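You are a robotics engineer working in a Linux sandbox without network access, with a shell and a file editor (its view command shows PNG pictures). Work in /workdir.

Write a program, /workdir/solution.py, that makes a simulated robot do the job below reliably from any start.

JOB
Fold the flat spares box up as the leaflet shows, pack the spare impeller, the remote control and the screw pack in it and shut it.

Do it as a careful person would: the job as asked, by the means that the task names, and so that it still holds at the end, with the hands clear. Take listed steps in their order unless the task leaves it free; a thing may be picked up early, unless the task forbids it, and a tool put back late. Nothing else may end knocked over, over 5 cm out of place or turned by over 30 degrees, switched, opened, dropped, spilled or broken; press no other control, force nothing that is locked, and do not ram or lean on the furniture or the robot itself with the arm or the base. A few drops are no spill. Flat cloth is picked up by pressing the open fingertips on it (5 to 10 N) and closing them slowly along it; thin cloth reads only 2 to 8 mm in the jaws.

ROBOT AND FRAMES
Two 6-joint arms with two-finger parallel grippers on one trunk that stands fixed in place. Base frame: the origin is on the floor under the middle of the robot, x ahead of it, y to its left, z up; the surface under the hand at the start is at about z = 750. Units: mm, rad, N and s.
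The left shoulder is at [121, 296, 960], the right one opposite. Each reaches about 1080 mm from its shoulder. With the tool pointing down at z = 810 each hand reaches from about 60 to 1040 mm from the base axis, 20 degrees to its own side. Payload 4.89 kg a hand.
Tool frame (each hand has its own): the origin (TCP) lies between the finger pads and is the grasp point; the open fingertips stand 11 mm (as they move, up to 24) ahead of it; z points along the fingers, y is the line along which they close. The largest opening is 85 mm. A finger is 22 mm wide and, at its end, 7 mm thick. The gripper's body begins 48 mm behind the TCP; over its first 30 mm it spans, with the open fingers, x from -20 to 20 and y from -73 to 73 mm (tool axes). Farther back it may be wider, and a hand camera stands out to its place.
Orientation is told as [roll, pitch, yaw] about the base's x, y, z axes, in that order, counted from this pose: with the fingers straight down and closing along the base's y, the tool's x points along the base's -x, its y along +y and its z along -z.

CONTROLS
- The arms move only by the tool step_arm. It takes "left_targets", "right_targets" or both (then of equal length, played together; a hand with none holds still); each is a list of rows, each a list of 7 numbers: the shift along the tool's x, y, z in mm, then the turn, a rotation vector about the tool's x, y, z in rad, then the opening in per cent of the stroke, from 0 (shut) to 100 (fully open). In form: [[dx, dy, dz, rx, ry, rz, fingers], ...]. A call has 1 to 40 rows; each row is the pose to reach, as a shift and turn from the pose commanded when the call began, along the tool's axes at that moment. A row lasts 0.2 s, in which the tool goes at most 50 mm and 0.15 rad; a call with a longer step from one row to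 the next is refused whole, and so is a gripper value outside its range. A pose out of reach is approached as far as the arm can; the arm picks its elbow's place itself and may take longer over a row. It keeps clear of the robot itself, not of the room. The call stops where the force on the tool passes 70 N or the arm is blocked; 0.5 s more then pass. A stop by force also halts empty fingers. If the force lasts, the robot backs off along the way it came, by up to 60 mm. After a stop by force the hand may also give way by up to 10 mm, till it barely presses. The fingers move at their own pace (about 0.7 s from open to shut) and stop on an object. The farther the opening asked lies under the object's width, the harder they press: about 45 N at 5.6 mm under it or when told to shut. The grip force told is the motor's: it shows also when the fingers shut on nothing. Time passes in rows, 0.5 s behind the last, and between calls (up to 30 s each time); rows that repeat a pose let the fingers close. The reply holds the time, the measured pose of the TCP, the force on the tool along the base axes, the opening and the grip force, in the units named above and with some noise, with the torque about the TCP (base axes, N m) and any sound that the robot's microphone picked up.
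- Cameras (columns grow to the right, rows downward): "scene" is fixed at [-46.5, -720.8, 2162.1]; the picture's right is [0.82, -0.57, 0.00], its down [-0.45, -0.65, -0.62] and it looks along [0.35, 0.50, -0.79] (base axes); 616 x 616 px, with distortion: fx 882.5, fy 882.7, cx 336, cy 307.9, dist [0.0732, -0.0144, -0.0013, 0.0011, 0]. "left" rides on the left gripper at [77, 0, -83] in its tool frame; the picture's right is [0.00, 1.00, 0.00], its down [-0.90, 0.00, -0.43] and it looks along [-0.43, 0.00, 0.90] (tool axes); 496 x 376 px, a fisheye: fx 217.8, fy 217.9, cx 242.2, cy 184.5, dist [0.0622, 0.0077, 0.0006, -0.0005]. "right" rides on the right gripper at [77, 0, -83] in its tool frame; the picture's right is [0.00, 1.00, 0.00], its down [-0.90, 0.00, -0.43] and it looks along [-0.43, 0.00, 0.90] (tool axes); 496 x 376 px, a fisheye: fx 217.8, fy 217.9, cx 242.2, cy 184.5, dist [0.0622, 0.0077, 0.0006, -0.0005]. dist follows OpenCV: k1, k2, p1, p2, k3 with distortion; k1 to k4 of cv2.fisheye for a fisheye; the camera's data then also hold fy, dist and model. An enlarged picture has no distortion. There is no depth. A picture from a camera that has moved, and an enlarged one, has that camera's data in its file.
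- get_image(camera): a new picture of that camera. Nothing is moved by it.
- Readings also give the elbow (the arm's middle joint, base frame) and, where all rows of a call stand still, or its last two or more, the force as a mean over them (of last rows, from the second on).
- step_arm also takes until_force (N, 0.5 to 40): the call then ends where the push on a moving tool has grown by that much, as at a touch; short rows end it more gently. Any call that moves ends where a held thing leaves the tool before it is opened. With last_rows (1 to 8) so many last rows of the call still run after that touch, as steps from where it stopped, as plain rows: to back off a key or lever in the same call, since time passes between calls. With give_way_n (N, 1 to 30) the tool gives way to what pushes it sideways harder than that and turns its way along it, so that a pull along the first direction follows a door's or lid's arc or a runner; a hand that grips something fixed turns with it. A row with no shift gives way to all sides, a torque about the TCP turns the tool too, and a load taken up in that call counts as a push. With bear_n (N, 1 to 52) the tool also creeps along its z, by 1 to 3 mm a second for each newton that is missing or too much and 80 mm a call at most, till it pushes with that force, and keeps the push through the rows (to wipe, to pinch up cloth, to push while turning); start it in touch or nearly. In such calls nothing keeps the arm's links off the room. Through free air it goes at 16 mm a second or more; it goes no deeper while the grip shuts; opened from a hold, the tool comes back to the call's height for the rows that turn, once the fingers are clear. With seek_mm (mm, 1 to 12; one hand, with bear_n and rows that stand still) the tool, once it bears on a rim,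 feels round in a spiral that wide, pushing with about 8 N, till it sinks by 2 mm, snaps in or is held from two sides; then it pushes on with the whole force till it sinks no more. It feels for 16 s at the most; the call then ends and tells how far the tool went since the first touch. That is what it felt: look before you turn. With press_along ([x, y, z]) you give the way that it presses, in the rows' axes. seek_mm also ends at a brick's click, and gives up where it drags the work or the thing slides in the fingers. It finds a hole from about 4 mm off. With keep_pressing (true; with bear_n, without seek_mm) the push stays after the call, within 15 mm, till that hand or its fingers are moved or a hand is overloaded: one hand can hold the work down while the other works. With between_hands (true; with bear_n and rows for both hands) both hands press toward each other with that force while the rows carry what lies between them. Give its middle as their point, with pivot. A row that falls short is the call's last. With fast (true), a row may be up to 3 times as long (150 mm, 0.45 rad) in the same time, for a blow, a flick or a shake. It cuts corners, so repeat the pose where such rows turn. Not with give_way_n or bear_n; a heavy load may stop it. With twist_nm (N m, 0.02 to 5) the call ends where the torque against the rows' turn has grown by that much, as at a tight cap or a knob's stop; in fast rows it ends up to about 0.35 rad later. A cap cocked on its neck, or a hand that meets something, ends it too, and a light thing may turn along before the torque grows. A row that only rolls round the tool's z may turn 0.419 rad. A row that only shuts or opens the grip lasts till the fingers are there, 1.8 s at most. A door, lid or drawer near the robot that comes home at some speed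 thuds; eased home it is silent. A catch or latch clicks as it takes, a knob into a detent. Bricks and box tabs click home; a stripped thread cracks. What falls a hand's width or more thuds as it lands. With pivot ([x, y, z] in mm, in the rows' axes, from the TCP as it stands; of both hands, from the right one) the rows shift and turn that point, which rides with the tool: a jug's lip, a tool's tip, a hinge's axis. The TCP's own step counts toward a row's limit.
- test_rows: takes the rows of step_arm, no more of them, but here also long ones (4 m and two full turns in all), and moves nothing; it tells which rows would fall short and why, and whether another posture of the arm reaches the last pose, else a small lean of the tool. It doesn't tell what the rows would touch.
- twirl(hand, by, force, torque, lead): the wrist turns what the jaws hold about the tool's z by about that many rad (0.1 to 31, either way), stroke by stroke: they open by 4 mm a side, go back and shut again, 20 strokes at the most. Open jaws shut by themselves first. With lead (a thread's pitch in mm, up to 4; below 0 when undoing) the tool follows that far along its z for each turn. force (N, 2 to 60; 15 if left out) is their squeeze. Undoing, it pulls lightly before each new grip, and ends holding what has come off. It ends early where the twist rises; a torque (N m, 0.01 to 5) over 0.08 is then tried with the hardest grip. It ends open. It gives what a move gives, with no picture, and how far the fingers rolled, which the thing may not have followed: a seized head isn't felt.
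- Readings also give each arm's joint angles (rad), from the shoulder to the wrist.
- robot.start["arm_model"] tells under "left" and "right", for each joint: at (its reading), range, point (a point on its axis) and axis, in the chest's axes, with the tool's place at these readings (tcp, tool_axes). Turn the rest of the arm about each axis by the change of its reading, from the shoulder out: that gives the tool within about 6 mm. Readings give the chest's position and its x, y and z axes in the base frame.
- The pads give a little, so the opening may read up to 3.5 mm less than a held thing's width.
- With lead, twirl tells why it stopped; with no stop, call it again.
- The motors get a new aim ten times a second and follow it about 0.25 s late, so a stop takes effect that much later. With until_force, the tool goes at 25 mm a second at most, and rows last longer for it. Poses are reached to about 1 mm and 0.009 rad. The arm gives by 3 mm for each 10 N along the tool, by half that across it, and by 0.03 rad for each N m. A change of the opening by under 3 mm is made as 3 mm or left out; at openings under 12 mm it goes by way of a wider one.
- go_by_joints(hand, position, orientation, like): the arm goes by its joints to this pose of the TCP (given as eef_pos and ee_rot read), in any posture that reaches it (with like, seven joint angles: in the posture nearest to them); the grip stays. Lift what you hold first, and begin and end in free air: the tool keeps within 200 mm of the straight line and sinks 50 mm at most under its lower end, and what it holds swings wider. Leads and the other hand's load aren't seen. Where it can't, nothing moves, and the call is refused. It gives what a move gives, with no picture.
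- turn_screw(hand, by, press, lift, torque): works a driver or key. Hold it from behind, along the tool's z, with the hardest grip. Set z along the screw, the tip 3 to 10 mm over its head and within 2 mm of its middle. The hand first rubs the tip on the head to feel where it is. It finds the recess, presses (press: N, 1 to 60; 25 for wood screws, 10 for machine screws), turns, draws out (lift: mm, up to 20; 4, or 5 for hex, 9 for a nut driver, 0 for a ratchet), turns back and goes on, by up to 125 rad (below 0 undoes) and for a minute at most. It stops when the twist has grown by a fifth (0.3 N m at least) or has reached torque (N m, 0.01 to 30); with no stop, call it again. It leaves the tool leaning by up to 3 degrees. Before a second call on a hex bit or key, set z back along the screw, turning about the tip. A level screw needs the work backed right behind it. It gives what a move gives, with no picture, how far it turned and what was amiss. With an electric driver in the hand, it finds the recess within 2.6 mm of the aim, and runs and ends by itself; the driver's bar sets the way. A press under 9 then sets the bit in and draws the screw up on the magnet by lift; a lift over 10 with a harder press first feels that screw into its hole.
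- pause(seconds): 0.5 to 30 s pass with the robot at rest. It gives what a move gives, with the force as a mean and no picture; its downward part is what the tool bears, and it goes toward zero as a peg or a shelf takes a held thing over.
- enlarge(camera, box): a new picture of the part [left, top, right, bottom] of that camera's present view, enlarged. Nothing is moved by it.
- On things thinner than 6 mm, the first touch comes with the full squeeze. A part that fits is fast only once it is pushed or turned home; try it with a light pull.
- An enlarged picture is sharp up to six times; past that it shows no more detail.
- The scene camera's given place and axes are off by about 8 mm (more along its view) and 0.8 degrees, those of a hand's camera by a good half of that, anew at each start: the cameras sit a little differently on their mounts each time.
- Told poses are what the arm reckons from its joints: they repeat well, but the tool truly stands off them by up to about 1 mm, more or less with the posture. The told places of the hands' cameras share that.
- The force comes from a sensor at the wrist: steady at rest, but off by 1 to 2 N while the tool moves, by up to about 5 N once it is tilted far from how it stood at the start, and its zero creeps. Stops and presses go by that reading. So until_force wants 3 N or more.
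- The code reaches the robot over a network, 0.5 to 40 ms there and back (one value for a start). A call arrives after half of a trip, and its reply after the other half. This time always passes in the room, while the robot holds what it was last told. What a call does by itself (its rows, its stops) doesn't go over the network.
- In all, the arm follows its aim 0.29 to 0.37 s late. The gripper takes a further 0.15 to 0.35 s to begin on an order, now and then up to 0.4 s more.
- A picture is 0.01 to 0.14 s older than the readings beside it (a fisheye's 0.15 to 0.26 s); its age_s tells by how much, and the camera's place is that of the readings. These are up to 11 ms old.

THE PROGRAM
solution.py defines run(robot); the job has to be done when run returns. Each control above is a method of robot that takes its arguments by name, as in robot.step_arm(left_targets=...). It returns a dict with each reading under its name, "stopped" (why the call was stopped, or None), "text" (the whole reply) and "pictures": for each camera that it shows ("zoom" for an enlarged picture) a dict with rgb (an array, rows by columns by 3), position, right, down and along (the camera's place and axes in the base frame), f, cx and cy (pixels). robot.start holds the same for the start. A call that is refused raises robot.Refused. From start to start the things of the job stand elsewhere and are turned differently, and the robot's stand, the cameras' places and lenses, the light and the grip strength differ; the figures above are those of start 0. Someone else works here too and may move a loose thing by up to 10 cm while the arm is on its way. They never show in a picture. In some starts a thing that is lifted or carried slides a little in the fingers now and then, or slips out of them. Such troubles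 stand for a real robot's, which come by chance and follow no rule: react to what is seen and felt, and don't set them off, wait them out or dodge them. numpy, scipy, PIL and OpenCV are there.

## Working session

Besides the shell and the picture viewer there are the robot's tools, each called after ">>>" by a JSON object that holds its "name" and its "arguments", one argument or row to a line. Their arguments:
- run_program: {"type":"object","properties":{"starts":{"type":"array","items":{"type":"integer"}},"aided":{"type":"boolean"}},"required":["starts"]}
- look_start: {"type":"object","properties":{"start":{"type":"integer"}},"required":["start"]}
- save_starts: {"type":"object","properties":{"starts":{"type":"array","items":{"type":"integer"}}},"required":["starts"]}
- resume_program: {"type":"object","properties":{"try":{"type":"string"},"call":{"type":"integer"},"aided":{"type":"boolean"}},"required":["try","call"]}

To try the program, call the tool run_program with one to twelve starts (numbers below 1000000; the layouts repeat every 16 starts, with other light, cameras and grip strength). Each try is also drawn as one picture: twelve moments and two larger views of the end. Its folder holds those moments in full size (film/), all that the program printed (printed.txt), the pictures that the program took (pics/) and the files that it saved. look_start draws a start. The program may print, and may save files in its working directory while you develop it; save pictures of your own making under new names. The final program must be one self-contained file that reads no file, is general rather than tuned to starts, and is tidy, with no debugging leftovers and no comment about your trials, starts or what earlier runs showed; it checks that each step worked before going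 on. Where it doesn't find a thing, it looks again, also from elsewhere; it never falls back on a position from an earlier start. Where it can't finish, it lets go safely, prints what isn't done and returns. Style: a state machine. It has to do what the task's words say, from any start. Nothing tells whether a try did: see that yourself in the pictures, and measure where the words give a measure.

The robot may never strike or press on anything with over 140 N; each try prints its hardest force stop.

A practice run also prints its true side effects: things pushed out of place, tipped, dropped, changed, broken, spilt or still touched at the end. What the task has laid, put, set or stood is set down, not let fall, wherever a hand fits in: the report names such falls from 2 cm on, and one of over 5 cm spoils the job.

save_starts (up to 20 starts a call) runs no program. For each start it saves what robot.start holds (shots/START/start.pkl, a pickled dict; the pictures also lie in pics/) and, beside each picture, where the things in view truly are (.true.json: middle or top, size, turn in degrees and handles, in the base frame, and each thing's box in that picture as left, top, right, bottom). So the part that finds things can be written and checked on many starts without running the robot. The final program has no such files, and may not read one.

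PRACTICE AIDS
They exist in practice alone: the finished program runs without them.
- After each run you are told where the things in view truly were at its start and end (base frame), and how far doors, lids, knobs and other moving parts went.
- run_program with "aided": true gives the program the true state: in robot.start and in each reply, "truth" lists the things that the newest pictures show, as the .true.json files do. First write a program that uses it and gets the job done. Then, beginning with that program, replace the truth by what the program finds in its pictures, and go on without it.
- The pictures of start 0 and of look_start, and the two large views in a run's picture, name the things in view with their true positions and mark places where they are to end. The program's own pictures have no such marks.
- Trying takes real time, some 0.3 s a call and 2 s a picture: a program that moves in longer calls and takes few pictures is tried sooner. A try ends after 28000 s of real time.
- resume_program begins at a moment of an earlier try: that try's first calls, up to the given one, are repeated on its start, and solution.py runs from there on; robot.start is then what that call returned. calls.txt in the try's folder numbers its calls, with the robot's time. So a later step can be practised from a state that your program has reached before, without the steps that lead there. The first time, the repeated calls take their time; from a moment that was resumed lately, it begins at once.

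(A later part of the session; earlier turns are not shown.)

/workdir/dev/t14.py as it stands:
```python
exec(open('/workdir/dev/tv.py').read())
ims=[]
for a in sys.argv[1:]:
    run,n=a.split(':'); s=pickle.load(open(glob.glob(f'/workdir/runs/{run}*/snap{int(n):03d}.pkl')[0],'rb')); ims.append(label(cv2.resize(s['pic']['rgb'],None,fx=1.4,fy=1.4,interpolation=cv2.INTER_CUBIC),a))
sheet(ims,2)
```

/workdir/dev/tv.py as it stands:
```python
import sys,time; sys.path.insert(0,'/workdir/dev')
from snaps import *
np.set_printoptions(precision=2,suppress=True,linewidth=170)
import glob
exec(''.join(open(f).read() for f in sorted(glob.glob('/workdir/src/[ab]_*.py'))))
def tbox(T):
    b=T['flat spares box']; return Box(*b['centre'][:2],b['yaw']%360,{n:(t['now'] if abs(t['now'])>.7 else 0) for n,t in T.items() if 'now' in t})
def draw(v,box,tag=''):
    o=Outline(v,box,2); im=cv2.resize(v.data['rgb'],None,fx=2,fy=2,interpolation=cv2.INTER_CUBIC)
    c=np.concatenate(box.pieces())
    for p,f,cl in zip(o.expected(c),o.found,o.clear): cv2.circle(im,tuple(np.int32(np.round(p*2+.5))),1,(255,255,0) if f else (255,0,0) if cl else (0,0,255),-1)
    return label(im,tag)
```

```bash
cd /workdir && sed -n 301,600p src/d_job.py
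```

```text
    def angle(self, name):
        return self.box.angles[name]

    # -- states

    def survey(self):
        """Look the table over with both hands: find the blank, true the cameras on it, map the room."""
        views = [hand.look() for hand in (self.left, self.right)]
        for left, right in (
                (Pose((700, 330, 1000), (180, 0, 0), 0), Pose((700, 0, 1000), (180, 0, 0), 0)),
                (Pose((800, 340, 980), (180, -15, 0)), Pose((640, 40, 960), (270, 0, -10))),
                (Pose((700, 300, 980), (180, 0, 0)), Pose((700, -330, 1000), (180, 0, 0))),
                (Pose((640, -20, 960), (90, 0, 10)), Pose((640, -380, 980), (220, 0, 0))),
                (Pose((680, 110, 980), (180, 0, 0)), Pose((640, -200, 980), (180, 0, -15)))):
            self.rig.play({self.left: self.left.path(left), self.right: self.right.path(right)})
            views += [hand.look() for hand in (self.left, self.right)]
        blank = search_box(views, Box(650, 50, 0), range(0, 360, 4), 300)
        for first, hand in enumerate((self.left, self.right)):
            hand.gains = white_balance(views[first::2], blank)
            views[first::2] = [View(view.data, hand.mount, hand.gains) for view in views[first::2]]
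        blank, agreement = fit_box(views, blank, [self.left.mount, self.right.mount], (12, 8, 4, 2, 2))
        if agreement < 0.85:
            raise Trouble('the flat box is not seen clearly')
        self.box, self.rig.room = blank, Room(views, blank)

    def line_up(self):
        """Slide the blank to where both hands can work on it, its front wall to the robot's left."""
        room = self.rig.room
        goal = Box(max(room.near + 190, min(620, room.row_end.min() - 225)), max(-120, room.right + 390), 180)
        for _ in range(6):
            if not self.find_box():
                raise Trouble('the flat box is lost from sight')
            if np.linalg.norm(goal.origin - self.box.origin) < 15 and abs(goal.yaw - self.box.yaw) < 3:
                return
            self.slide(*self.plan_slide(goal))
        raise Trouble('the flat box does not follow the fingers')

    def plan_slide(self, goal):
        """The way for the blank that keeps farthest from other things, and the nooks to take it by."""
        room = self.rig.room
        start, end = (np.array([*box.point(0, BLANK_MIDDLE, 0)[:2], box.yaw]) for box in (self.box, goal))
        turn, mean = end[2] - start[2], (start[2] + end[2]) / 2
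        routes = np.array([(start, (x, y, start[2] + early * turn), (x, y + drift, start[2] + late * turn), end)
                           for x, y, drift, early, late
                           in product(range(500, 801, 15), range(-260, 61, 40), (0, -100, -200), (0, 0.2), (0.8, 1))
                           if x > room.near + 185 and y + drift > room.right + 300])
        samples = np.stack(tween(routes.swapaxes(0, 1), 12), 1)
        hull = cv2.convexHull(np.float32(np.concatenate([panel[3] for panel in PANELS.values()])))[:, 0]
        rim = np.transpose(tween([*hull, hull[0]], 7))
        spacing = room.grid.read(room.spacing, on_blank(samples[:, :, None], *rim)).min(2)
        costs = (np.maximum(0, 25 - spacing) ** 2).sum(1) + np.abs(np.diff(routes[..., :2], axis=1)).sum((1, 2)) / 5
        costs[spacing.min(1) < -12] = np.inf
        cages = [(Nook(self.left, sx, sy, round((160 - mean) / 90)), Nook(self.right, -sx, 1, round((200 - mean) / 90)))
                 for sy in (-1, 1) for sx in (NEAR, FAR)]
        options = [(cost, keys, cage) for cage in cages
                   for cost, keys in zip(costs + np.max([nook.strain(samples) for nook in cage], (0, 2)), routes)
                   if cost < np.inf]
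        for _, keys, cage in sorted(options, key=lambda option: option[0]):
            steps = np.ceil(np.abs(np.diff(keys, axis=0) / (6, 6, 2)).max(1)).astype(int)
            places = [start] + [place for a, b, n in zip(keys, keys[1:], steps) for place in tween([a, b], n)]
            leads = [nook.hand.path(nook.pose(start, 11, 100)) for nook in cage]
            count = max(map(len, leads))
            paths = {nook.hand: padded(lead, count) + [*map(nook.pose, places), nook.pose(end, 8, 160)]
                     for nook, lead in zip(cage, leads)}
            if not self.rig.objection(paths, apart=20):
                return places, cage
        raise Trouble('there is no way to slide the flat box')

    def slide(self, places, cage):
        """Cage the blank between two fingertips that run on the table; stop if one judders or climbs."""
        def move(poses, speed=40, **options):
            return self.rig.play({nook.hand: nook.hand.path(*poses(nook), speed=speed) for nook in cage}, **options)

        def way_out(nook):
            clear = nook.hand.pose.tip + np.append(nook.spot(stretch[-1], 8) - nook.spot(stretch[-1]), 0)
            return clear + 3 * UP, clear + 160 * UP

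        move(lambda nook: [nook.pose(places[0], 11, 100)])
        planned = self.box
        if not self.find_box() or np.abs(self.box.place - planned.place).max() > 4:
            return
        move(lambda nook: [nook.pose(places[0], 11, 8)])
        aim = {}
        for nook in cage:
            if not nook.hand.touch(nook.pose(places[0], 11, -5)):
                raise Trouble('the table was not felt')
            aim[nook] = nook.height(places[0]) - SLIDE_DEPTH
        move(lambda nook: [nook.pose(places[0], out, aim[nook]) for out in (11, 0)], speed=4)
        for first in range(1, len(places), 10):
            stretch = places[first:first + 10]
            smooth = move(lambda nook: [nook.pose(place, 0, aim[nook]) for place in stretch], until_force=22)
            heights = {nook: nook.height(stretch[-1]) for nook in cage}
            if not smooth or any(heights[nook] > aim[nook] + SLIDE_DEPTH + 1.8 for nook in cage):
                break
            aim = {nook: min(heights[nook] - SLIDE_DEPTH, aim[nook] + 0.3) for nook in cage}
        move(way_out)

    def fold_panel(self, name, look, edge, over, seconds, enough, also=()):
        """Fold a panel with the right hand till it rests at `enough` degrees at least."""
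        guesses = sweep(name, range(0, 50, 4)) + sweep(name, range(50, 111, 4), also)
        for extra in (0, 3, 6, None):
            self.inspect(self.right, *look, guesses)
            if self.angle(name) >= enough:
                return
            if extra is not None:
                Edge(self, self.right, *edge).fold(self.angle(name), over + extra, seconds + extra)
        raise Trouble(f'the {name} springs back to {self.angle(name):.0f} degrees')

    def fold_sides(self):
        self.left.go(Pose(self.box.point(0, -140, 140), self.box.stance(150), 0))
        self.right.go(Pose(self.box.point(0, 200, 150), self.box.stance(270), 0))
        for sx, side in SIDE_NAME.items():
            if self.angle(f'{side} side') < 80:
                self.hold(self.left, f'floor for {side}', (-sx * 60, -25, 6), self.box.stance(180, 0, -28))
                splayed = {f'{side} {end} ear': -12 for end in ('front', 'back')}
                self.fold_panel(f'{side} side', ((0, 60, 190), 270), ((sx * HALF_X, 20), (sx, 0), WALL, 270, 40),
                                156, 7, 80, splayed)
                self.right.go(self.box.point(0, 200, 170))
        self.release()
        self.left.go(Pose(self.box.point(-35, -170, 170), self.box.stance(180)))

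    def fold_ears(self, hand, sy, end, over):
        """Sweep both ears of one end inward with the shut fingers."""
        names = {sx: f'{side} {end} ear' for sx, side in SIDE_NAME.items()}
        guesses = [dict(zip(names.values(), angles)) for angles in product((-12, 84), repeat=2)]
        caught = []
        for last in (False, False, False, True):
            self.inspect(hand, (-35, sy * 100, 190), 180, guesses)
            undone = [sx for sx in names if self.angle(names[sx]) < 45 or sx in caught]
            if not undone:
                return
            caught = [sx for sx in undone if last or not self.fold_ear(hand, sx, sy, over)]
        raise Trouble('an ear still stands out')

    def fold_ear(self, hand, sx, sy, over):
        """Tells whether the ear went all the way.

        The finger draws the ear up and its side outward as it goes, or the ear would catch in the floor's slot.
        """
        box, stance = self.box, self.box.stance(180 + sx * sy * 20)

        def behind(angle, clear=0):
            along = np.array([-sx * sind(angle), sy * cosd(angle), 0])
            normal = np.array([sx * cosd(angle), sy * sind(angle), 0])
            radius, height = (np.interp(angle, [30, 85, 102, 112], keys) for keys in ([50, 30, 30, 33], [14, 24, 25, 25]))
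            offset = shut_fingers_extent(stance, box.way(*normal)) + CARD / 2 + clear
            return Pose(box.point(*(sx * (HALF_X + 1.3), sy * EAR_Y, height) + along * radius + normal * offset), stance, 0)

        hand.go(behind(-12, 12).raised(80), behind(-12, 12))
        hand.go(*map(behind, np.linspace(-12, 85, 14)))
        caught = hand.touch(*map(behind, np.linspace(90, over, 12)), force=9, speed=5)
        if not caught:
            self.rig.pause(6)
        hand.go(*map(behind, np.linspace(95 if caught else over, 65, 9)), behind(65).raised(80))
        return not caught

    def fold_front_ears(self):
        self.hold_floor_back()
        self.fold_ears(self.left, -1, 'front', 140)

    def inspect_front(self):
        guesses = [{'front wall': 0, 'wall top': curl / 4, 'inner wall': curl} for curl in (0, 14)]
        for top, inner in ((4, 14), (30, 50), (81, 98)):
            guesses += sweep('front wall', range(15, 91, 5), {'wall top': top, 'inner wall': inner})
        self.inspect(self.left, (-35, -110, 190), 180, guesses)

    def raise_front_wall(self):
        """Lift the inner wall's edge and carry it up till the front wall has stood upright."""
        self.hold_floor_back()
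        self.inspect_front()
        if self.angle('front wall') > 30:
            return
        box, hand, gap = self.box, self.left, 36
        edge = Edge(self, hand, (0, -138), (0, -1), 54.7, 180, gap)
        edge.crack(48)

        def outer_finger(y, z, lean):
            return Pose(box.point(0, *((y, z) + gap / 2 * polar(lean))), box.stance(180, 0, -lean), gap)

        def behind(front, curl, pinch, lean):
            if front + curl < 90 + lean:
                y, z = on_inner_wall(front, curl, INNER) + (pinch, 0) - 10 * polar(90 + lean)
            else:
                y, z = on_inner_wall(front, curl, INNER - 10)
            return outer_finger(y - edge.felt_u, max(z, 0.5) + edge.felt_z, lean)

        keys = [(0, 11, 3, 6.5), (6, 22, 3, 6.5), (15, 35, 3, 6.5), (30, 42, 2, 6.5),
                (50, 42, 0, 10), (70, 40, 0, 18), (86, 38, 0, 22)]
        way = [behind(*key) for key in tween(keys, 5)]
        hand.go(behind(*keys[0]), speed=4, dwell=1)
        hand.go(*way)
        self.rig.pause(2)
        hand.go(*way[-2:-12:-2], outer_finger(-150, 95, 20), outer_finger(-170, 115, 20), Pose(gap=0))
        self.inspect_front()
        if self.angle('front wall') < 30:
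            raise Trouble('the front wall has not come up')

    def square_side(self, sx):
        """Push a side wall upright, or its ear would catch under the inner wall."""
        def beside(x, z):
            return self.box.point(sx * x, -55, z)

        self.left.go(Pose(beside(135, 130), self.box.stance(180), 0), beside(135, 44), beside(122, 44))
        self.left.go(beside(113.5, 44), speed=4, dwell=2)
        self.left.go(beside(124, 44), speed=2)
        self.left.go(beside(130, 44), beside(130, 140))

    def lock_inner_wall(self):
        """Roll the inner wall over the ears and stroke it down till its tabs drop into the slots."""
        self.hold_floor_back()
        for sx in (NEAR, FAR):
            self.square_side(sx)
        box, hand, clicks = self.box, self.left, self.rig.clicks

        def at(y, z):
            return Pose(box.point(0, y, z), box.stance(90), 0)

        hand.go(box.point(-100, -175, 140))
        hand.go(at(-178, 100), speed=25)
        free = hand.force
        hand.go(at(-155, 82), at(-120, 92), at(-85, 95), at(-64, 92), speed=10)
        hand.go(at(-63, 84), at(-66, 75), at(-71, 65), at(-73, 60), speed=3)
        hand.go(at(-55, 59), at(-38, 57), speed=4)
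        roll = [(-64, 55.5) + radius * polar(-angle) + CARD / 2 * polar(90 - angle)
                for angle, radius in ((15, 29), (30, 31), (45, 33), (60, 33), (70, 33), (80, 33), (90, 33))]
        hand.go(*(at(*spot) for spot in roll), speed=3)
        for push, stroke in ((3, 0), (9, 0), *((10 + down / 4, down) for down in (6, 12, 15, 18, 21, 24))):
            hand.go(at(*(roll[-1] - (push, stroke))), speed=3)
            if np.linalg.norm(hand.force - free) > 50:
                break
        hand.go(at(-45, 20), at(-35, 70), at(-70, 130), speed=12)
        self.inspect_front()
        if self.angle('front wall') < (80 if self.rig.clicks > clicks else 87):
            raise Trouble('the tabs have not locked')
        self.box = self.box.bent({'wall top': 83, 'inner wall': 97, 'left front ear': 90, 'right front ear': 90})
        self.release()
        self.right.go(Pose(self.box.point(0, 200, 150), self.box.stance(180)))

    def fold_back_ears(self):
        self.hold_wall_top()
        self.fold_ears(self.right, 1, 'back', 145)
        self.right.go(self.box.point(0, 330, 150))

    def fold_flap(self):
        """The flap is left springy, for it is its push on the inner wall that keeps the lid shut."""
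        self.hold(self.left, 'lid', (0, 148, 8), self.box.stance(90, 0, -31))
        self.fold_panel('lid flap', ((-35, 280, 180), 180), ((0, FLAP_Y), (0, 1), FLAP, 180, 40), 116, 3, 52)

    def fold_wings(self):
        """The wings are to rest past upright, so that they find their own way in between the sides."""
        for sx, side in SIDE_NAME.items():
            if self.angle(f'{side} lid wing') < 87:
                self.right.go(Pose(self.box.point(0, 340, 170), self.box.stance(270), 0))
                self.hold(self.left, f'lid for {side}', (-sx * 50, 200, 6), self.box.stance(180, 0, -28))
                self.fold_panel(f'{side} lid wing', ((0, 270, 200), 270), ((sx * LID_X, 245), (sx, 0), WING, 270, 40),
                                161, 7, 87)
        self.right.go(self.box.point(0, 340, 170))

    def raise_back_wall(self):
        """Take the lid by its flap and swing it upright, which creases the back wall."""
        self.hold_wall_top()
        look = (-35, 250, 260), 180, [{'back wall': angle, 'lid': angle / 15} for angle in range(0, 61, 3)]
        self.inspect(self.right, *look)
        if self.angle('back wall') > 20:
            return
        box, hand, flap = self.box, self.right, self.angle('lid flap') + 1

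        def on_flap(angle, gap, out=22):
            spot = (HALF_Y, CARD / 2) + (WALL + LID + 1) * polar(angle) + out * polar(angle + flap)
            return Pose(box.point(0, *spot), box.stance(180, 0, 90 - angle - flap), gap)

        now = self.angle('back wall')
        hand.go(on_flap(now, 36, 110), on_flap(now, 36))
        hand.go(on_flap(now, 0))
        hand.go(*(on_flap(angle, 0) for angle in np.linspace(now + 2, 88, 30)))
        self.rig.pause(3)
        hand.go(*(on_flap(angle, 0) for angle in np.linspace(88, 42, 10)))
        hand.go(on_flap(42, 36))
        hand.go(on_flap(42, 36, 80))
        self.inspect(self.right, *look)
        if self.angle('back wall') < 20:
            raise Trouble('the back wall has not come up')
```

```bash
cd /workdir && cat src/e_pack.py; cat dev/lg.sh; dev/lg.sh 056_start130 200 | tail -40
```

```text
    def pack(self):
        """Fetch the next spare from wherever it lies: one that has fallen into the box is set down anew."""
        self.release()
        self.right.go(Pose(self.box.point(0, 330, 270), self.box.stance(180), 0))
        spare, hindrance = self.spares[0], None
        try:
            any(self.fetch(spare) for _ in range(3))
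        except Blocked as trouble:
            hindrance = trouble
            self.spares = self.spares[1:] + [spare]
            self.rise(self.left)
        view = self.inspect(self.left, (-45, -10, 180))
        place = find_spare(view, spare, Grid.around(self.box.origin, 110, 2), 1.1)
        if place is None or not self.box.contains(place):
            raise hindrance or Trouble(f'the {spare.name} is not seen in the box')
        footprint = spare.footprint(place)
        if not hindrance and overhang(self.box.local(np.concatenate(footprint)), FREE_FLOOR).max() > 2:
            raise Trouble(f'the {spare.name} lies in the way of the lid')
        self.packed += footprint
        self.spares = [other for other in self.spares if other is not spare]

    def seek(self, spare):
        """Look the table over for a spare. One that has slipped is first sought where that happened."""
        outlooks = [(Pose((x, y, z), (180, lean, -5), 0), self.rig.room.top, 1.35) for x, y, z, lean in (
            (760, 290, 960, -15), (600, 330, 960, -15), (900, 370, 900, -25), (900, 150, 900, -25),
            (760, 60, 960, -15), (560, 60, 960, 0), (760, -200, 980, -15), (540, -200, 980, 0))]
        if spare.name in self.dropped:
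            x, y = spot = self.dropped[spare.name]
            outlooks.insert(0, (Pose((min(x + 10, 900), y, 920), (180, -15, -5), 0), Grid.around(spot, 140, 2), ASKEW))
        for pose, region, least in outlooks:
            if not self.rig.objection({self.left: self.left.path(pose)}):
                self.left.go(pose)
                place = find_spare(self.left.look(), spare, region, least)
                if place is not None:
                    return place
        raise Blocked(f'the {spare.name} is not in sight')

    def choose_grasp(self, spare, place, others):
        """The most upright grasp that the arm can reach and that leaves the fingers room."""
        to_spares, to_walls, options = clearance_from(others, place), clearance_from([self.box.walls()], place), []
        for grip, turn, pitch, roll in product(
                spare.grips, range(-360, 361, spare.symmetry), range(-42, 43, 6), range(-18, 19, 6)):
            grasp = Grasp(grip, place[2] + turn, pitch, roll)
            pose = grasp.pose(place)
            camera = pose.tip + attitude(pose.stance) @ (77, 0, -106)
            swept = np.concatenate([finger_points(pose, 50), finger_points(pose._replace(gap=20), 20)])
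            if 10 < grasp.heading < 305 and camera[2] > TABLE_Z + 45 and to_walls(swept) >= 3:
                awkward = abs(pitch) + abs(roll) * pose.gap / 15 + abs(grasp.heading - 180) / 15
                cramped = 30 * max(0, 4 - to_spares(finger_points(pose, 20)))
                options.append((awkward + cramped + 15 * spare.grips.index(grip), grasp, pose))
        for _, grasp, pose in sorted(options, key=lambda option: option[0]):
            if not self.rig.objection({self.left: self.left.path(pose.raised(70), pose)}):
                return grasp
        raise Blocked(f'the {spare.name} is out of reach or hemmed in')

    def choose_spot(self, spare, grasp):
        """The pose for setting a spare down near its berth, clear of the others and of the walls."""
        box, shifts, options = self.box, Grid.around((0, 0), 60, 2).points.reshape(-1, 1, 2), []
        taken = self.packed + [box.rectangle(*other.berth) for other in self.spares[1:]]
        to_spares, to_walls = clearance_from(taken, box.origin), clearance_from([box.walls()], box.origin)
        for heading in box.yaw - np.arange(0, 91, 15):
            place = np.array([*box.origin[:2], grasp.turn + heading - grasp.heading])
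            pose = grasp._replace(turn=place[2]).pose(place)._replace(gap=grasp.grip.width + RELEASE)
            outlines = np.concatenate([tween([*shape, shape[0]], 6) for shape in spare.footprint(place)]) + shifts
            from_walls = np.minimum(-overhang(box.local(outlines), FREE_FLOOR).max(1), to_walls(finger_points(pose, 50) + shifts))
            from_spares = np.minimum(to_spares(outlines), to_spares(finger_points(pose, 20) + shifts) + 4)
            costs = (100 * np.maximum(0, 3 - from_walls) + np.maximum(0, 12 - from_spares) ** 2
                     + 9 * np.logaddexp(0, overhang(box.local(outlines), spare.berth) / 3).sum(1))
            options.append((costs.min(), Pose(pose.tip + np.append(shifts[costs.argmin()], 0), pose.stance)))
        return min(options, key=lambda option: option[0])[1]

    def come_over(self, spare):
        """Bring the open hand over a spare, till a look from there shows that it has stayed in its place."""
        hand, place, others = self.left, self.seek(spare), self.packed
        for _ in range(5):
            above = self.choose_grasp(spare, place, others).pose(place).raised(70)
            hand.go(above)
            view = hand.look()
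            place = find_spare(view, spare, Grid.around(place, 180, 2), ASKEW if spare.name in self.dropped else 1.3)
            if place is None:
                place = self.seek(spare)
                continue
            others = self.packed + footprints(view, self.spares[1:], Grid.around(place, 130, 2))
            grasp = self.choose_grasp(spare, place, others)
            if np.linalg.norm(grasp.pose(place).raised(70).tip - above.tip) < 15:
                return grasp, place
        raise Trouble(f'the {spare.name} does not stay in its place')

    def plan_carry(self, spare, grasp, place, into_box):
        """Way points from a spare's place, low over the table, to its spot in the box or to one before it."""
        box, start = self.box, grasp.pose(place)
        height, lift = start.tip[2] - TABLE_Z, OVER_WALL if box.contains(place) else OVER_SPARES
        lifted = self.left.pose.tip + lift * UP
        way = [lifted, np.minimum(lifted, (self.rig.room.row_end.min() - 90, np.inf, np.inf))]
        front = box.point(0, -175, lifted[2] - TABLE_Z)
        if not into_box:
            return [*way, front, Pose(box.point(0, -175, height - 2))]
        end = self.choose_spot(spare, grasp)
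        if not box.contains(place):
            way += [Pose(front, end.stance), box.point(box.local(end.tip)[0], -145, height + OVER_WALL)]
        return [*way, end.raised(OVER_WALL), end]

    def fetch(self, spare):
        """Take a spare with the left hand and set it down. Tells whether that was in the box.

        One that is held askew, or in a way that doesn't fit the box, is set down before it to be taken anew.
        """
        grasp, place = self.come_over(spare)
        hand, start = self.left, grasp.pose(place).raised(CARD * self.box.contains(place))
        hand.go(start.raised(70))
        hand.sync()
        hand.touch(start, force=5, speed=5)
        short = hand.pose.tip[2] - start.tip[2]
        if short > 32:
            raise Blocked('a finger has come down on something')
        into_box = grasp.fits_box and short < 3.5
        lifted, *way, end = self.plan_carry(spare, grasp, place, into_box)
        try:
            hand.grip(grasp.grip.width)
            hand.go(lifted, speed=10)
            hand.go(*way, speed=30)
            hand.sync()
            if hand.touch(end, force=4, speed=5) and into_box and hand.pose.tip[2] - end.tip[2] > 14:
                hand.go(*way[:0:-1], speed=30)
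                raise Trouble(f'the {spare.name} has met something on its way down')
            if not hand.gripping:
                raise Slip(f'the {spare.name} has slipped out')
        except Trouble:
            self.dropped[spare.name] = hand.pose.tip[:2]
            if hand.gripping:
                hand.touch(np.append(hand.pose.tip[:2], end.tip[2]), force=4, speed=5)
            raise
        finally:
            hand.go(Pose(gap=min(STROKE, max(grasp.grip.width, hand.reading('opening')) + RELEASE)), dwell=3)
        self.dropped.pop(spare.name, None)
        hand.go(hand.pose.raised(100), speed=20)
        return into_box

    def behind_lid(self, back, lid, radius, lean, heading=270, clear=0):
        """The shut right hand behind the lid: under its end while it is low, else against its face."""
        stance, angle = self.box.stance(heading, 0, lean), back + lid
        if angle < 90 - lean:
            spot = on_lid(back, lid, LID + 1.4) + (FINGER_HALF + clear) * polar(-lean)
            spot -= np.interp(angle, [30, 70], [28, 21]) * polar(90 - lean)
        else:
            normal = polar(angle - 90)
            spot = on_lid(back, lid, radius) + normal * (clear + shut_fingers_extent(stance, self.box.way(0, *normal)))
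        return Pose(self.box.point(0, *spot), stance, 0)

    def astride(self, lid, gap=62, lean=None):
        """One finger on the lid, the other behind the back wall as a stop for the box."""
        spot = on_lid(90, lid + 4.5, 52)    # a little further, for the finger's give
        if lean is None:
            lean = math.degrees(math.acos((HALF_Y + CARD / 2 - spot[0]) / gap))
        return Pose(self.box.point(0, *(spot + gap / 2 * polar(-lean))), self.box.stance(180, 0, lean), gap)

    def before_flap(self, lid, way, radius, clear=0):
        """The shut left hand on the flap's outer face; way is the flap's direction in the y-z plane."""
        spot = on_lid(90, lid, LID) - CARD / 2 * polar(lid) + radius * polar(way) + clear * polar(way - 90)
        return Pose(self.box.point(0, *(spot - FINGER_HALF * polar(25))), self.box.stance(90, 0, -25), 0)

    def inspect_lid(self):
        """By how many degrees the lid stands open. Once it is low, a look from the side tells that best."""
        low = [{'back wall': 89, 'lid': lid, 'lid flap': 179 - lid} for lid in range(77, 92, 2)]
        high = [{'back wall': back, 'lid': lid, 'lid flap': 63} for back in range(24, 91, 6) for lid in range(2, 75, 12)]
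        self.inspect(self.right, (-45, 170, 280), 180, low + high)
        if self.angle('back wall') + self.angle('lid') > 165:
            self.inspect(self.right, (130, 10, 135), 270, low)
        return 180 - self.angle('back wall') - self.angle('lid')

    def shut(self):
        """Tuck the lid in, unless it is so already, and press it home till its crease has set."""
        right = self.right
        if self.inspect_lid() > 13:
            self.tuck_lid()
        else:
            over = self.astride(75)
            over = over._replace(tip=over.tip + self.box.way(0, 6, 8))
            right.go(over.raised(80), over.raised(20))
            right.go(over, self.astride(79), speed=3)
        box, free = self.box, right.force[2]
        for lid in (83, 87, 90):
            right.go(self.astride(lid), speed=2)
            if right.force[2] - free > 15:
                break
        self.rig.pause(6)
        right.go(right.pose.tip + box.way(0, 6, 12), speed=2)
        right.go(right.pose.tip + box.way(0, 110, 60), box.point(0, 250, 280))
        self.rig.pause(3)
        if self.inspect_lid() > 3:
            raise Trouble('the lid has sprung open')

    def tuck_lid(self):
        """The right hand tips the lid over, and the left tucks the flap in behind the inner wall."""
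        left, right = self.left, self.right
        self.hold_wall_top()
        self.inspect_lid()
        box, start = self.box, min(30, self.angle('back wall') - 1)
        right.go(self.behind_lid(start, 0, 0, 35, 270, 30).raised(130), self.behind_lid(start, 0, 0, 35, 270, 30))
        right.go(self.behind_lid(start, 0, 0, 35, 270, 5), speed=8)
        right.go(*(self.behind_lid(*key) for key in
                   tween([(start, 0, 132, 35), (50, 2, 132, 28), (70, 6, 132, 18), (88, 10, 132, 15)], 6)))
        right.go(*(self.behind_lid(*key) for key in tween(
            [(88, 10, 132, 15, 270), (90, 17, 95, 20, 270), (90, 25, 60, 25, 270), (90, 42, 55, 30, 225), (90, 57, 52, 30, 180)], 7)))
        right.go(*(self.astride(52.5, gap, 30) for gap in np.linspace(12, 62, 12)), dwell=2)
        right.go(self.astride(52.5), turn=2)

        self.holder = None
        left.let_up(box.way(0, -8, 16))
        left.go(box.point(0, -135, 85))
        self.rig.play({right: right.path(self.astride(64), speed=2),
                       left: left.path(self.before_flap(64, 203, 60, 10), self.before_flap(64, 203, 35, 10), speed=20)})
        left.go(*(self.before_flap(64, way, 35) for way in np.linspace(213, 260, 12)))
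        keys = tween([(64, 260, 35), (73, 266, 27), (79, 268, 16)], 6)
        self.rig.play({right: [self.astride(key[0]) for key in keys], left: [self.before_flap(*key) for key in keys]})
        left.go(box.point(0, -100, 72), box.point(0, -150, 120))


def run(robot):
    Job(robot).run()
#!/bin/bash
# lg.sh RUN : log without the verbose lines
grep -v "^     t=" /workdir/runs/$1/log.txt | sed 's/array//g; s/  */ /g' | cut -c1-${2:-170}
 find_bo #5 t=612 [ 633.2 -121.7 179.4] err[0.2 0.3 0.4] ag0.98
== packing one spare t=612 call=325
 remote #6 1.24 None true[637.0, 214.0, 758.0] 163.0 tilt0
 remote #9 1.10 None true[637.0, 214.0, 758.0] 163.0 tilt0
 remote #11 1.28 None true[637.0, 214.0, 758.0] 163.0 tilt0
 remote #12 1.22 None true[637.0, 214.0, 758.0] 163.0 tilt0
 inspect #13 t=637 [ 633.6 -122.5 179.4] err[ 0.6 -0.5 0.4] ag1.00
packing one spare: the remote control is not in sight
 find_bo #15 t=644 [ 633.5 -121.7 179.4] err[0.5 0.3 0.4] ag0.98
== packing one spare t=644 call=357
 screw #16 1.56 [754. 361. 1.5] true[753.0, 363.0, 760.0] -90.0 tilt0
 screw #17 1.76 [753.5 362.5 0. ] true[753.0, 363.0, 760.0] -90.0 tilt0
 inspect #18 t=680 [ 633.6 -122.5 179.4] err[ 0.6 -0.5 0.4] ag1.00
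 screw #18 1.48 [589.1 -85.5 0. ] true[587.0, -85.0, 763.0] -90.0 tilt0
== packing a second spare t=680 call=376
 spare #19 1.55 [600.3 247.9 114.5] true[598.0, 253.0, 765.0] 112.0 tilt18
 spare #20 1.65 [598.3 246.9 111.5] true[598.0, 253.0, 765.0] 112.0 tilt18
 spare #22 1.34 None true[640.0, 54.0, 760.0] 119.0 tilt0
 spare #26 1.79 [637. 48.5 -3. ] true[640.0, 54.0, 760.0] 119.0 tilt0
 spare #27 1.74 [639.5 50. -1.5] true[640.0, 54.0, 760.0] 119.0 tilt0
 inspect #28 t=751 [ 633.6 -122.5 179.4] err[ 0.6 -0.5 0.4] ag1.00
packing a second spare: the fingers close on nothing
 find_bo #30 t=758 [ 633.3 -121.7 179.4] err[0.3 0.3 0.4] ag0.97
== packing a second spare t=758 call=433
 remote #31 1.15 None true[637.0, 214.0, 758.0] 163.0 tilt0
 remote #32 1.75 [638.5 213. 163. ] true[637.0, 214.0, 758.0] 163.0 tilt0
 remote #33 1.75 [638. 212.5 163. ] true[637.0, 214.0, 758.0] 163.0 tilt0
 inspect #34 t=793 [ 633.7 -122.3 179.4] err[ 0.7 -0.3 0.4] ag1.00
 remote #34 1.79 [ 584.2 -146.3 90. ] true[584.0, -145.0, 761.0] 89.0 tilt0
== packing the third spare t=793 call=454
 spare #35 1.95 [581.3 37. 7. ] true[580.0, 42.0, 760.0] 127.0 tilt0
 spare #36 1.78 [579.8 36.5 5.5] true[580.0, 42.0, 760.0] 127.0 tilt0
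 inspect #37 t=822 [ 633.7 -122.6 179.4] err[ 0.7 -0.6 0.4] ag1.00
 spare #37 1.99 [ 673.2 -120.1 20. ] true[671.0, -115.0, 763.0] 140.0 tilt0
== shutting the lid t=822 call=472
 inspect #38 t=825 [ 633.3 -122.3 179.5] err[ 0.3 -0.3 0.5] ag1.00
 inspect #39 t=835 [ 633.6 -122.2 179.4] err[ 0.6 -0.2 0.4] ag1.00
 inspect #40 t=892 [ 633.9 -122.3 179.4] err[-0.1 -0.3 0.4] ag1.00 bw=88/32 lid=87/94 lf=92/86
 inspect #41 t=896 [ 633.3 -121.8 179.4] err[-0.7 0.2 0.4] ag1.00 lid=91/94 lf=88/86 rbe=85/90
The box is folded, packed and shut.
```

```bash
cd /workdir && ls runs/056_start130 | head -20; ls runs/056_start130/pics | head -60 | tr '\n' ' '; grep -n "" runs/056_start130/log.txt | sed 's/array//g; s/  */ /g' | cut -c1-200 | head -60
```

```text
calls.txt
film
film.png
log.txt
pics
printed.txt
snap001.pkl
snap002.pkl
snap003.pkl
snap004.pkl
snap005.pkl
snap006.pkl
snap007.pkl
snap008.pkl
snap009.pkl
snap010.pkl
snap011.pkl
snap012.pkl
snap013.pkl
snap014.pkl
347_left.json 347_left.png 350_left.json 350_left.png 365_left.json 365_left.png 370_left.json 370_left.png 372_right.json 372_right.png 376_left.json 376_left.png 379_left.json 379_left.png 382_left.json 382_left.png 386_left.json 386_left.png 389_left.json 389_left.png 392_left.json 392_left.png 395_left.json 395_left.png 398_left.json 398_left.png 403_left.json 403_left.png 405_right.json 405_right.png 409_left.json 409_left.png 412_left.json 412_left.png 425_left.json 425_left.png 429_left.json 429_left.png 432_left.json 432_left.png 444_left.json 444_left.png 447_left.json 447_left.png 450_left.json 450_left.png 453_left.json 453_left.png 456_left.json 456_left.png 459_left.json 459_left.png 462_left.json 462_left.png 477_left.json 477_left.png 482_left.json 482_left.png 484_right.json 484_right.png 1:== packing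 one spare t=572 call=297
2: t=573 r [ 0.4 330.4 270.8] F[ 0.2 -0.4 0. ] g0/22
3: t=574 l [ -3.9 -289. 171. ] F[ 0.4 -0.1 1.2] g0/21
4: spare #1 1.35 [606.5 247.4 4. ] true[605.0, 251.0, 767.0] 120.0 tilt21
5: t=578 l [ 36.5 -371.5 82.6] F[-0.4 0.2 0.4] g46/0
6: spare #2 1.63 [607. 244.4 0. ] true[605.0, 251.0, 767.0] 120.0 tilt21
7: t=580 l [ 35.8 -369.2 83.2] F[-0.1 -0. 0. ] g46/0
8: t=583 l [ 36. -369.1 28.3] F[-0.2 0.1 1.6] g46/0
9: t=585 l [ 36.2 -368.4 28.4] F[-0.2 0.2 0.8] g28/0
10: t=588 l [ 36.3 -368.8 28.3] F[-0.3 -0. 0.1] g24/0
11: t=590 l [ 36.2 -368.7 28.4] F[-0.2 -0.1 0.8] g20/0
12: t=592 l [ 36.1 -368.7 28.5] F[-0.3 -0.2 1.6] g17/0
13: t=594 l [ 36.2 -368.7 28.8] F[-0.1 -0.5 2. ] g13/0
14: t=597 l [ 36.2 -368.5 29. ] F[ 0. -0.2 3.8] g8/2
15: t=598 l [ 36.5 -368.7 28.4] F[-0.3 -0. 0.2] g37/0
16: t=599 l [ 36.3 -368.5 58.5] F[-0.1 -0.4 -0.3] g37/0
17: t=600 l [ 36.6 -368.9 159.6] F[-0.3 -0.2 -0.5] g37/0
18: t=603 l [-45.3 -9.7 180.9] F[-0.1 -0. -0.2] g0/22
19: inspect #3 t=604 [ 633.6 -122.5 179.4] err[ 0.6 -0.5 0.4] ag1.00 fw=91/90 wt=83/80 iw=97/99 bw=31/32 lf=62/63 ls=90/89 llw=93/92 lfe=90/90 lbe=84/86 rs=90/89 rlw=94/93 rfe=90/90 rbe=84/85
20:packing one spare: the fingers close on nothing
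21: t=607 l [ 18.3 -352.1 270.2] F[-0.3 -0.4 -0.2] g0/22
22: t=609 r [ 11.8 207.3 270.3] F[0.3 0.1 0. ] g0/22
23: t=610 l [ 17.8 -352.6 270.3] F[-0.5 -0.5 0. ] g0/22
24: find_bo #5 t=612 [ 633.2 -121.7 179.4] err[0.2 0.3 0.4] ag0.98
25:== packing one spare t=612 call=325
26: t=613 r [ 0.1 330.4 269.1] F[ 0.4 -0.6 -0.2] g0/22
27: t=615 l [-122.7 -412.7 210.4] F[ 0.2 -0.1 1.4] g0/22
28: remote #6 1.24 None true[637.0, 214.0, 758.0] 163.0 tilt0
29: t=618 l [ 38.4 -451.4 209.9] F[0.4 0. 0.7] g0/22
30: t=621 l [-262. -493.6 149.3] F[0.8 0.2 1.9] g0/22
31: t=624 l [-264.2 -275. 150.4] F[ 0.6 -0.1 1.8] g0/22
32: remote #9 1.10 None true[637.0, 214.0, 758.0] 163.0 tilt0
33: t=627 l [-125.1 -182.9 209.9] F[ 0.1 -0.2 1.1] g0/22
34: t=630 l [ 75.2 -180.4 210.6] F[-0.1 -0.2 -0.2] g0/22
35: remote #11 1.28 None true[637.0, 214.0, 758.0] 163.0 tilt0
36: t=633 l [ 92.4 80.1 229.6] F[-0.1 -0.2 0.1] g0/22
37: remote #12 1.22 None true[637.0, 214.0, 758.0] 163.0 tilt0
38: t=636 l [-45.2 -10.6 180.4] F[ 0. 0. -0.1] g0/22
39: inspect #13 t=637 [ 633.6 -122.5 179.4] err[ 0.6 -0.5 0.4] ag1.00
40:packing one spare: the remote control is not in sight
41: t=640 l [ 18. -352.2 271.1] F[ 0. -0.4 -0.3] g0/21
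42: t=641 r [ 11.5 207.8 270.8] F[0.6 0. 0.1] g0/22
43: t=642 l [ 18.3 -352.3 270.4] F[-0.3 -0.1 0. ] g0/21
44: find_bo #15 t=644 [ 633.5 -121.7 179.4] err[0.5 0.3 0.4] ag0.98
45:== packing one spare t=644 call=357
46: t=646 r [ -0.3 330.5 269.7] F[ 0.5 -0.4 0.1] g0/21
47: t=648 l [-121.9 -413.3 210. ] F[ 0.2 -0.2 1. ] g0/22
48: screw #16 1.56 [754. 361. 1.5] true[753.0, 363.0, 760.0] -90.0 tilt0
49: t=652 l [-115.3 -483.1 76. ] F[-0.4 -0.3 0.1] g54/0
50: screw #17 1.76 [753.5 362.5 0. ] true[753.0, 363.0, 760.0] -90.0 tilt0
51: t=654 l [-115.1 -485.2 76.2] F[-0.2 0.1 -0.1] g54/0
52: t=658 l [-115.1 -485.3 5.6] F[ 0. -0.2 0.3] g54/0
53: t=660 l [-115.1 -485.2 5.6] F[-0.4 -0.1 -0.1] g37/5
54: t=663 l [-115.1 -485.2 5.2] F[-0.3 -0.2 0.1] g37/17
55: t=664 l [-115. -485.1 35.4] F[-0.3 -0.4 -0.6] g37/17
56: t=669 l [ 48.4 -36. 74.9] F[-0.2 -0.4 -0.4] g37/16
57: t=672 l [ 46.2 -35.6 8.4] F[-0.5 -0. 0.5] g37/17
58: t=674 l [ 46.2 -35.5 7.9] F[-0.2 -0.1 0.2] g46/0
59: t=676 l [ 46.3 -35.8 107.8] F[-0.3 -0.1 -0.1] g46/0
60: t=679 l [-44.5 -10.8 180.5] F[0.2 0.1 0. ] g0/22
```

```bash
cd /workdir && cat dev/tail.py; cat dev/mk.py
```

```text
# ---- dev only
import pickle, traceback
np.set_printoptions(precision=1,suppress=True,linewidth=170)
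LOG=open('log.txt','w'); _print=print; TR={}; NS=[0]
def print(*a): _print(*a,file=LOG); LOG.flush()
ab=lambda n:''.join(w[0] for w in n.split()) if ' ' in n else n
def _wrap(c,n):
    def deco(f):
        old=getattr(c,n); setattr(c,n,lambda *a,**k:f(old,*a,**k))
    return deco
@_wrap(Hand,'look')
def _(old,h):
    h.rig.pause(.5); h.sync(); r=h.rig.robot.get_image(camera=h.name); NS[0]+=1
    TR.update({t['name'].replace('flat spares box ',''):t for t in r.get('truth',[])})
    if not globals().get('DRY'): pickle.dump(dict(tag='x',cam=h.name,pic=r['pictures'][h.name],truth=dict(TR),mount=h.mount.copy(),gains=h.gains,box=None if not JOB[0].box else (JOB[0].box.place,JOB[0].box.angles)),open(f'snap{NS[0]:03d}.pkl','wb'))
    return View(r['pictures'][h.name],h.mount,h.gains)
JOB=[None]; SEEN={}
def report(j,tag):
    b=j.box; t=TR.get('flat spares box'); out=[]
    for n,a in b.angles.items():
        ta=TR.get(n,{}).get('now')
        if abs(a-SEEN.get(n,0))>2.5 or (ta is not None and abs(ta-a)>4 and abs(ta-SEEN.get('t'+n,0))>2): out.append(f'{ab(n)}={a:.0f}'+('' if ta is None else f'/{ta:.0f}')); SEEN[n]=a; SEEN['t'+n]=ta or 0
    print(f' {tag} #{NS[0]} t={j.rig.reply["time"]:.0f}',b.place,*([f'err{b.place-[*t["centre"][:2],t["yaw"]%360]}'] if t else []),f'ag{AG[-1]:.2f}',*out)
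AG=[0]; _fit=fit_box
def fit_box(*a):
    r=_fit(*a); AG.append(r[1])
    if r[1]<.85: print('   low agreement',round(r[1],2),f'#{NS[0]}')
    return r
_bm=best_match; SC=[0]
def best_match(*a):
    r=_bm(*a); SC.append(r[1]); return r
_fs=find_spare
def find_spare(v,sp,g,*a):
    p=_fs(v,sp,g,*a); t=TR.get(sp.name)
    if p is not None or SC[-1]>1.1: print(f'   {sp.name[:6]} #{NS[0]} {SC[-1]:.2f}',p,*([f'true{t["centre"]} {t["yaw"]} tilt{t["tilt"]}'] if t else []))
    return p
for _n in ('inspect','find_box','survey'):
    @_wrap(Job,_n)
    def _(old,j,*a,_n=_n):
        r=old(j,*a); report(j,_n[:7]); return r
@_wrap(Rig,'play')
def _(old,g,paths,**k):
    t=g.reply['time']
    try: return old(g,paths,**k)
    except Trouble as e:
        if not str(e).startswith(('an arm','a place')) or 1: print('   play:',str(e)[:60],[(h.name,p[-1].tip,p[-1].stance) for h,p in paths.items()],traceback.extract_stack(limit=5)[0].name)
        raise
    finally:
        if g.reply['time']!=t:
            extra=[l[:160] for l in g.reply['text'].split('\n') if l and not l.startswith(('time','left_','right_','chest','left joints','right joints','truth','stops')) and 'as was asked' not in l]
            if extra: print('   !',*extra)
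            if VERB[0] and JOB[0].box: print(f'     t={g.reply["time"]:.0f}',*[f'{h.name[0]} {JOB[0].box.local(h.measured().tip)} F{h.force@JOB[0].box.axes} g{h.reading("opening"):.0f}/{h.reading("finger_force"):.0f}' for h in paths])
VERB=[0]
def run(robot):
    if 'arm_model' not in robot.start: robot.start['arm_model']=MODEL
    j=JOB[0]=Job(robot); names=[n for n,_ in j.states]
    def logged(n,f):
        def g():
            VERB[0]=any(v in n for v in VERBOSE); print(f'== {n} t={j.rig.reply["time"]:.0f} call={CALLS[0]}')
            if j.box and not globals().get('DRY') and n not in SEEN: SEEN[n]=0; pickle.dump(dict(box=(j.box.place,j.box.angles),mounts=(j.left.mount,j.right.mount),gains=(j.left.gains,j.right.gains),room=j.rig.room.__dict__|{'grid':None,'top':None,'spacing':None},poses=(tuple(j.left.pose),tuple(j.right.pose)),holder=j.holder and (j.holder[0].name,j.holder[1]),call=CALLS[0]),open(f'state{names.index(n):02d}.pkl','wb'))
            f()
        return g
    j.states=[(n,logged(n,f)) for n,f in j.states][FIRST:LAST]
    for m in ('step_arm','pause','get_image'):
        def count(*a,_f=getattr(robot,m),**k): CALLS[0]+=1; return _f(*a,**k)
        setattr(robot,m,count)
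    if STATE:
        S=pickle.loads(STATE); j.box=Box(*S['box'][0],S['box'][1]); j.left.mount[:],j.right.mount[:]=S['mounts']; j.left.gains,j.right.gains=S.get('gains',(1.,1.))
        r=j.rig.room=Room.__new__(Room); r.__dict__.update(S['room']); r.top=Grid((r.near,r.right),(r.far,r.wall),3)
        if S['poses']: j.left.pose,j.right.pose=(Pose(*p) for p in S['poses'])
        j.holder=S['holder'] and (getattr(j,S['holder'][0]),S['holder'][1]); CALLS[0]=S['call']
    try: hook(j); j.run()
    except Exception: print(traceback.format_exc()[-900:])
CALLS=[0]
def hook(j): pass
"""mk.py final | mk.py [first=N last=N verb=a,b run=DIR hook=FILE]"""
import sys,glob,pickle
src=''.join(open(f).read() for f in sorted(glob.glob('/workdir/src/[a-e]_*.py')))
if sys.argv[1:]!=['final']:
    o=dict(a.split('=') for a in sys.argv[1:]); first=int(o.get('first',0)); st=None; model=None
    if 'run' in o:
        st=open(f"/workdir/runs/{o['run']}/state{first:02d}.pkl",'rb').read()
        if 'call' in o:
            S=pickle.loads(st); S.update(call=int(o['call']),box=pickle.load(open(f"/workdir/runs/{o['run']}/snap{int(o['snap']):03d}.pkl",'rb'))['box'],poses=None,holder=None); st=pickle.dumps(S)
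        print('resume at call',pickle.loads(st)['call'])
        model=pickle.load(open(f"/workdir/shots/{int(o['run'].split('start')[1])%16}/start.pkl",'rb'))['arm_model']
    src+=open('/workdir/dev/tail.py').read()+f"FIRST={first}; LAST={o.get('last')}; VERBOSE={[v for v in o.get('verb','').split(',') if v]}\nSTATE={st!r}\nMODEL={model!r}\n"
    if 'hook' in o: src+=open(o['hook']).read()
open('/workdir/solution.py','w').write(src)
```

```bash
cd /workdir && sed 's/array//g; s/  */ /g' runs/056_start130/log.txt | cut -c1-160 | sed -n 62,112p
```

```text
 screw #18 1.48 [589.1 -85.5 0. ] true[587.0, -85.0, 763.0] -90.0 tilt0
== packing a second spare t=680 call=376
 t=681 r [ -0.2 330.7 270. ] F[-0.2 -0.1 -0.2] g0/21
 t=684 l [ 24.9 -369.7 169.5] F[ 0.4 -0.2 0.9] g0/22
 spare #19 1.55 [600.3 247.9 114.5] true[598.0, 253.0, 765.0] 112.0 tilt18
 t=687 l [ 41.6 -373.1 82.8] F[-0.3 -0.1 0.2] g46/0
 spare #20 1.65 [598.3 246.9 111.5] true[598.0, 253.0, 765.0] 112.0 tilt18
 t=689 l [ 43.1 -372.6 83.6] F[-0.4 -0.1 0. ] g46/0
 t=693 l [ 44.4 -372.2 19.4] F[-0.4 -0.1 0.4] g46/0
 t=695 l [ 44.6 -372.3 20.3] F[0.6 0.2 3.3] g30/18
 t=696 l [ 44.7 -372.3 50. ] F[-0.1 -0.4 -0.6] g30/17
 t=699 l [ 0.4 -175.2 49.4] F[-0.4 -0.4 -0.1] g30/17
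 t=701 l [ 0.1 -175. 16.4] F[-0.3 -0. 0. ] g30/16
 t=703 l [ -0.1 -175. 17.7] F[-0.3 -0. -0.2] g37/0
 t=705 l [ 0. -175.1 117.6] F[-0.4 -0.2 -0.3] g37/0
 t=707 l [-122.7 -414. 211.4] F[0.1 0.2 1.1] g0/22
 t=710 l [ 38.2 -451.7 209.3] F[0.3 0.1 1. ] g0/22
 spare #22 1.34 None true[640.0, 54.0, 760.0] 119.0 tilt0
 t=713 l [-261. -494. 149.6] F[1.2 0.2 1.9] g0/22
 t=716 l [-264.5 -276.1 150.9] F[ 0.6 -0.4 1.8] g0/21
 t=719 l [-124.5 -183.9 209. ] F[0.4 0. 0.9] g0/22
 t=722 l [ 75.1 -181.6 210.2] F[-0.5 -0.1 0.1] g0/22
 spare #26 1.79 [637. 48.5 -3. ] true[640.0, 54.0, 760.0] 119.0 tilt0
 t=725 l [ 3. -173.6 83.1] F[-0.2 -0.2 0.3] g46/0
 spare #27 1.74 [639.5 50. -1.5] true[640.0, 54.0, 760.0] 119.0 tilt0
 t=727 l [ 0.7 -175.6 83.4] F[-0.5 -0.1 0.1] g46/0
 t=731 l [ 0.9 -175.9 12.8] F[-0.3 0.1 0.3] g46/0
 t=734 l [ 0.8 -176.3 12.9] F[-0.5 -0.1 0. ] g28/0
 t=736 l [ 0.8 -176.3 12.7] F[-0.4 -0.1 0.1] g24/0
 t=738 l [ 0.8 -176.3 12.5] F[-0.5 -0.4 0.2] g21/0
 t=740 l [ 0.8 -176.3 12.5] F[-0.3 -0.2 0.1] g17/0
 t=742 l [ 0.8 -176.3 12.5] F[-0.3 -0.4 0.1] g14/0
 t=745 l [ 1. -176.1 13.2] F[-0.2 -0.4 -0.2] g9/0
 t=746 l [ 0.9 -176.2 12.6] F[-0.3 -0. 0.2] g37/0
 t=747 l [ 1.3 -175.2 42.6] F[-0.6 -0.1 0.2] g37/0
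 t=748 l [ 1.6 -176.3 159.4] F[-0.2 -0.2 -0.1] g37/0
 t=750 l [-45.7 -10. 181.5] F[-0.3 -0.1 0.1] g0/22
 inspect #28 t=751 [ 633.6 -122.5 179.4] err[ 0.6 -0.5 0.4] ag1.00
packing a second spare: the fingers close on nothing
 t=754 l [ 16.9 -352.2 270.2] F[-0.4 0.2 -0.5] g0/21
 t=756 r [ 11.6 207.5 270. ] F[0.6 0.4 0.2] g0/22
 t=756 l [ 16.9 -352.3 270.2] F[-0.5 0.5 0. ] g0/22
 find_bo #30 t=758 [ 633.3 -121.7 179.4] err[0.3 0.3 0.4] ag0.97
== packing a second spare t=758 call=433
 t=760 r [ -0.1 330.5 270.3] F[-0.3 -0.2 0.2] g0/22
 t=762 l [-122.5 -413.4 210.1] F[0.5 0. 1.2] g0/22
 remote #31 1.15 None true[637.0, 214.0, 758.0] 163.0 tilt0
 t=765 l [ 37.6 -450.9 209.6] F[-0.1 0.1 1.4] g0/22
 remote #32 1.75 [638.5 213. 163. ] true[637.0, 214.0, 758.0] 163.0 tilt0
 t=769 l [ -2.3 -334.1 76.3] F[-0.7 -0.3 0.2] g52/0
 remote #33 1.75 [638. 212.5 163. ] true[637.0, 214.0, 758.0] 163.0 tilt0
```

```bash
cd /workdir && python3 dev/t14.py 056_start130:2 056_start130:20 056_start130:27 056_start130:36 && echo ok
```

```text
ok
```

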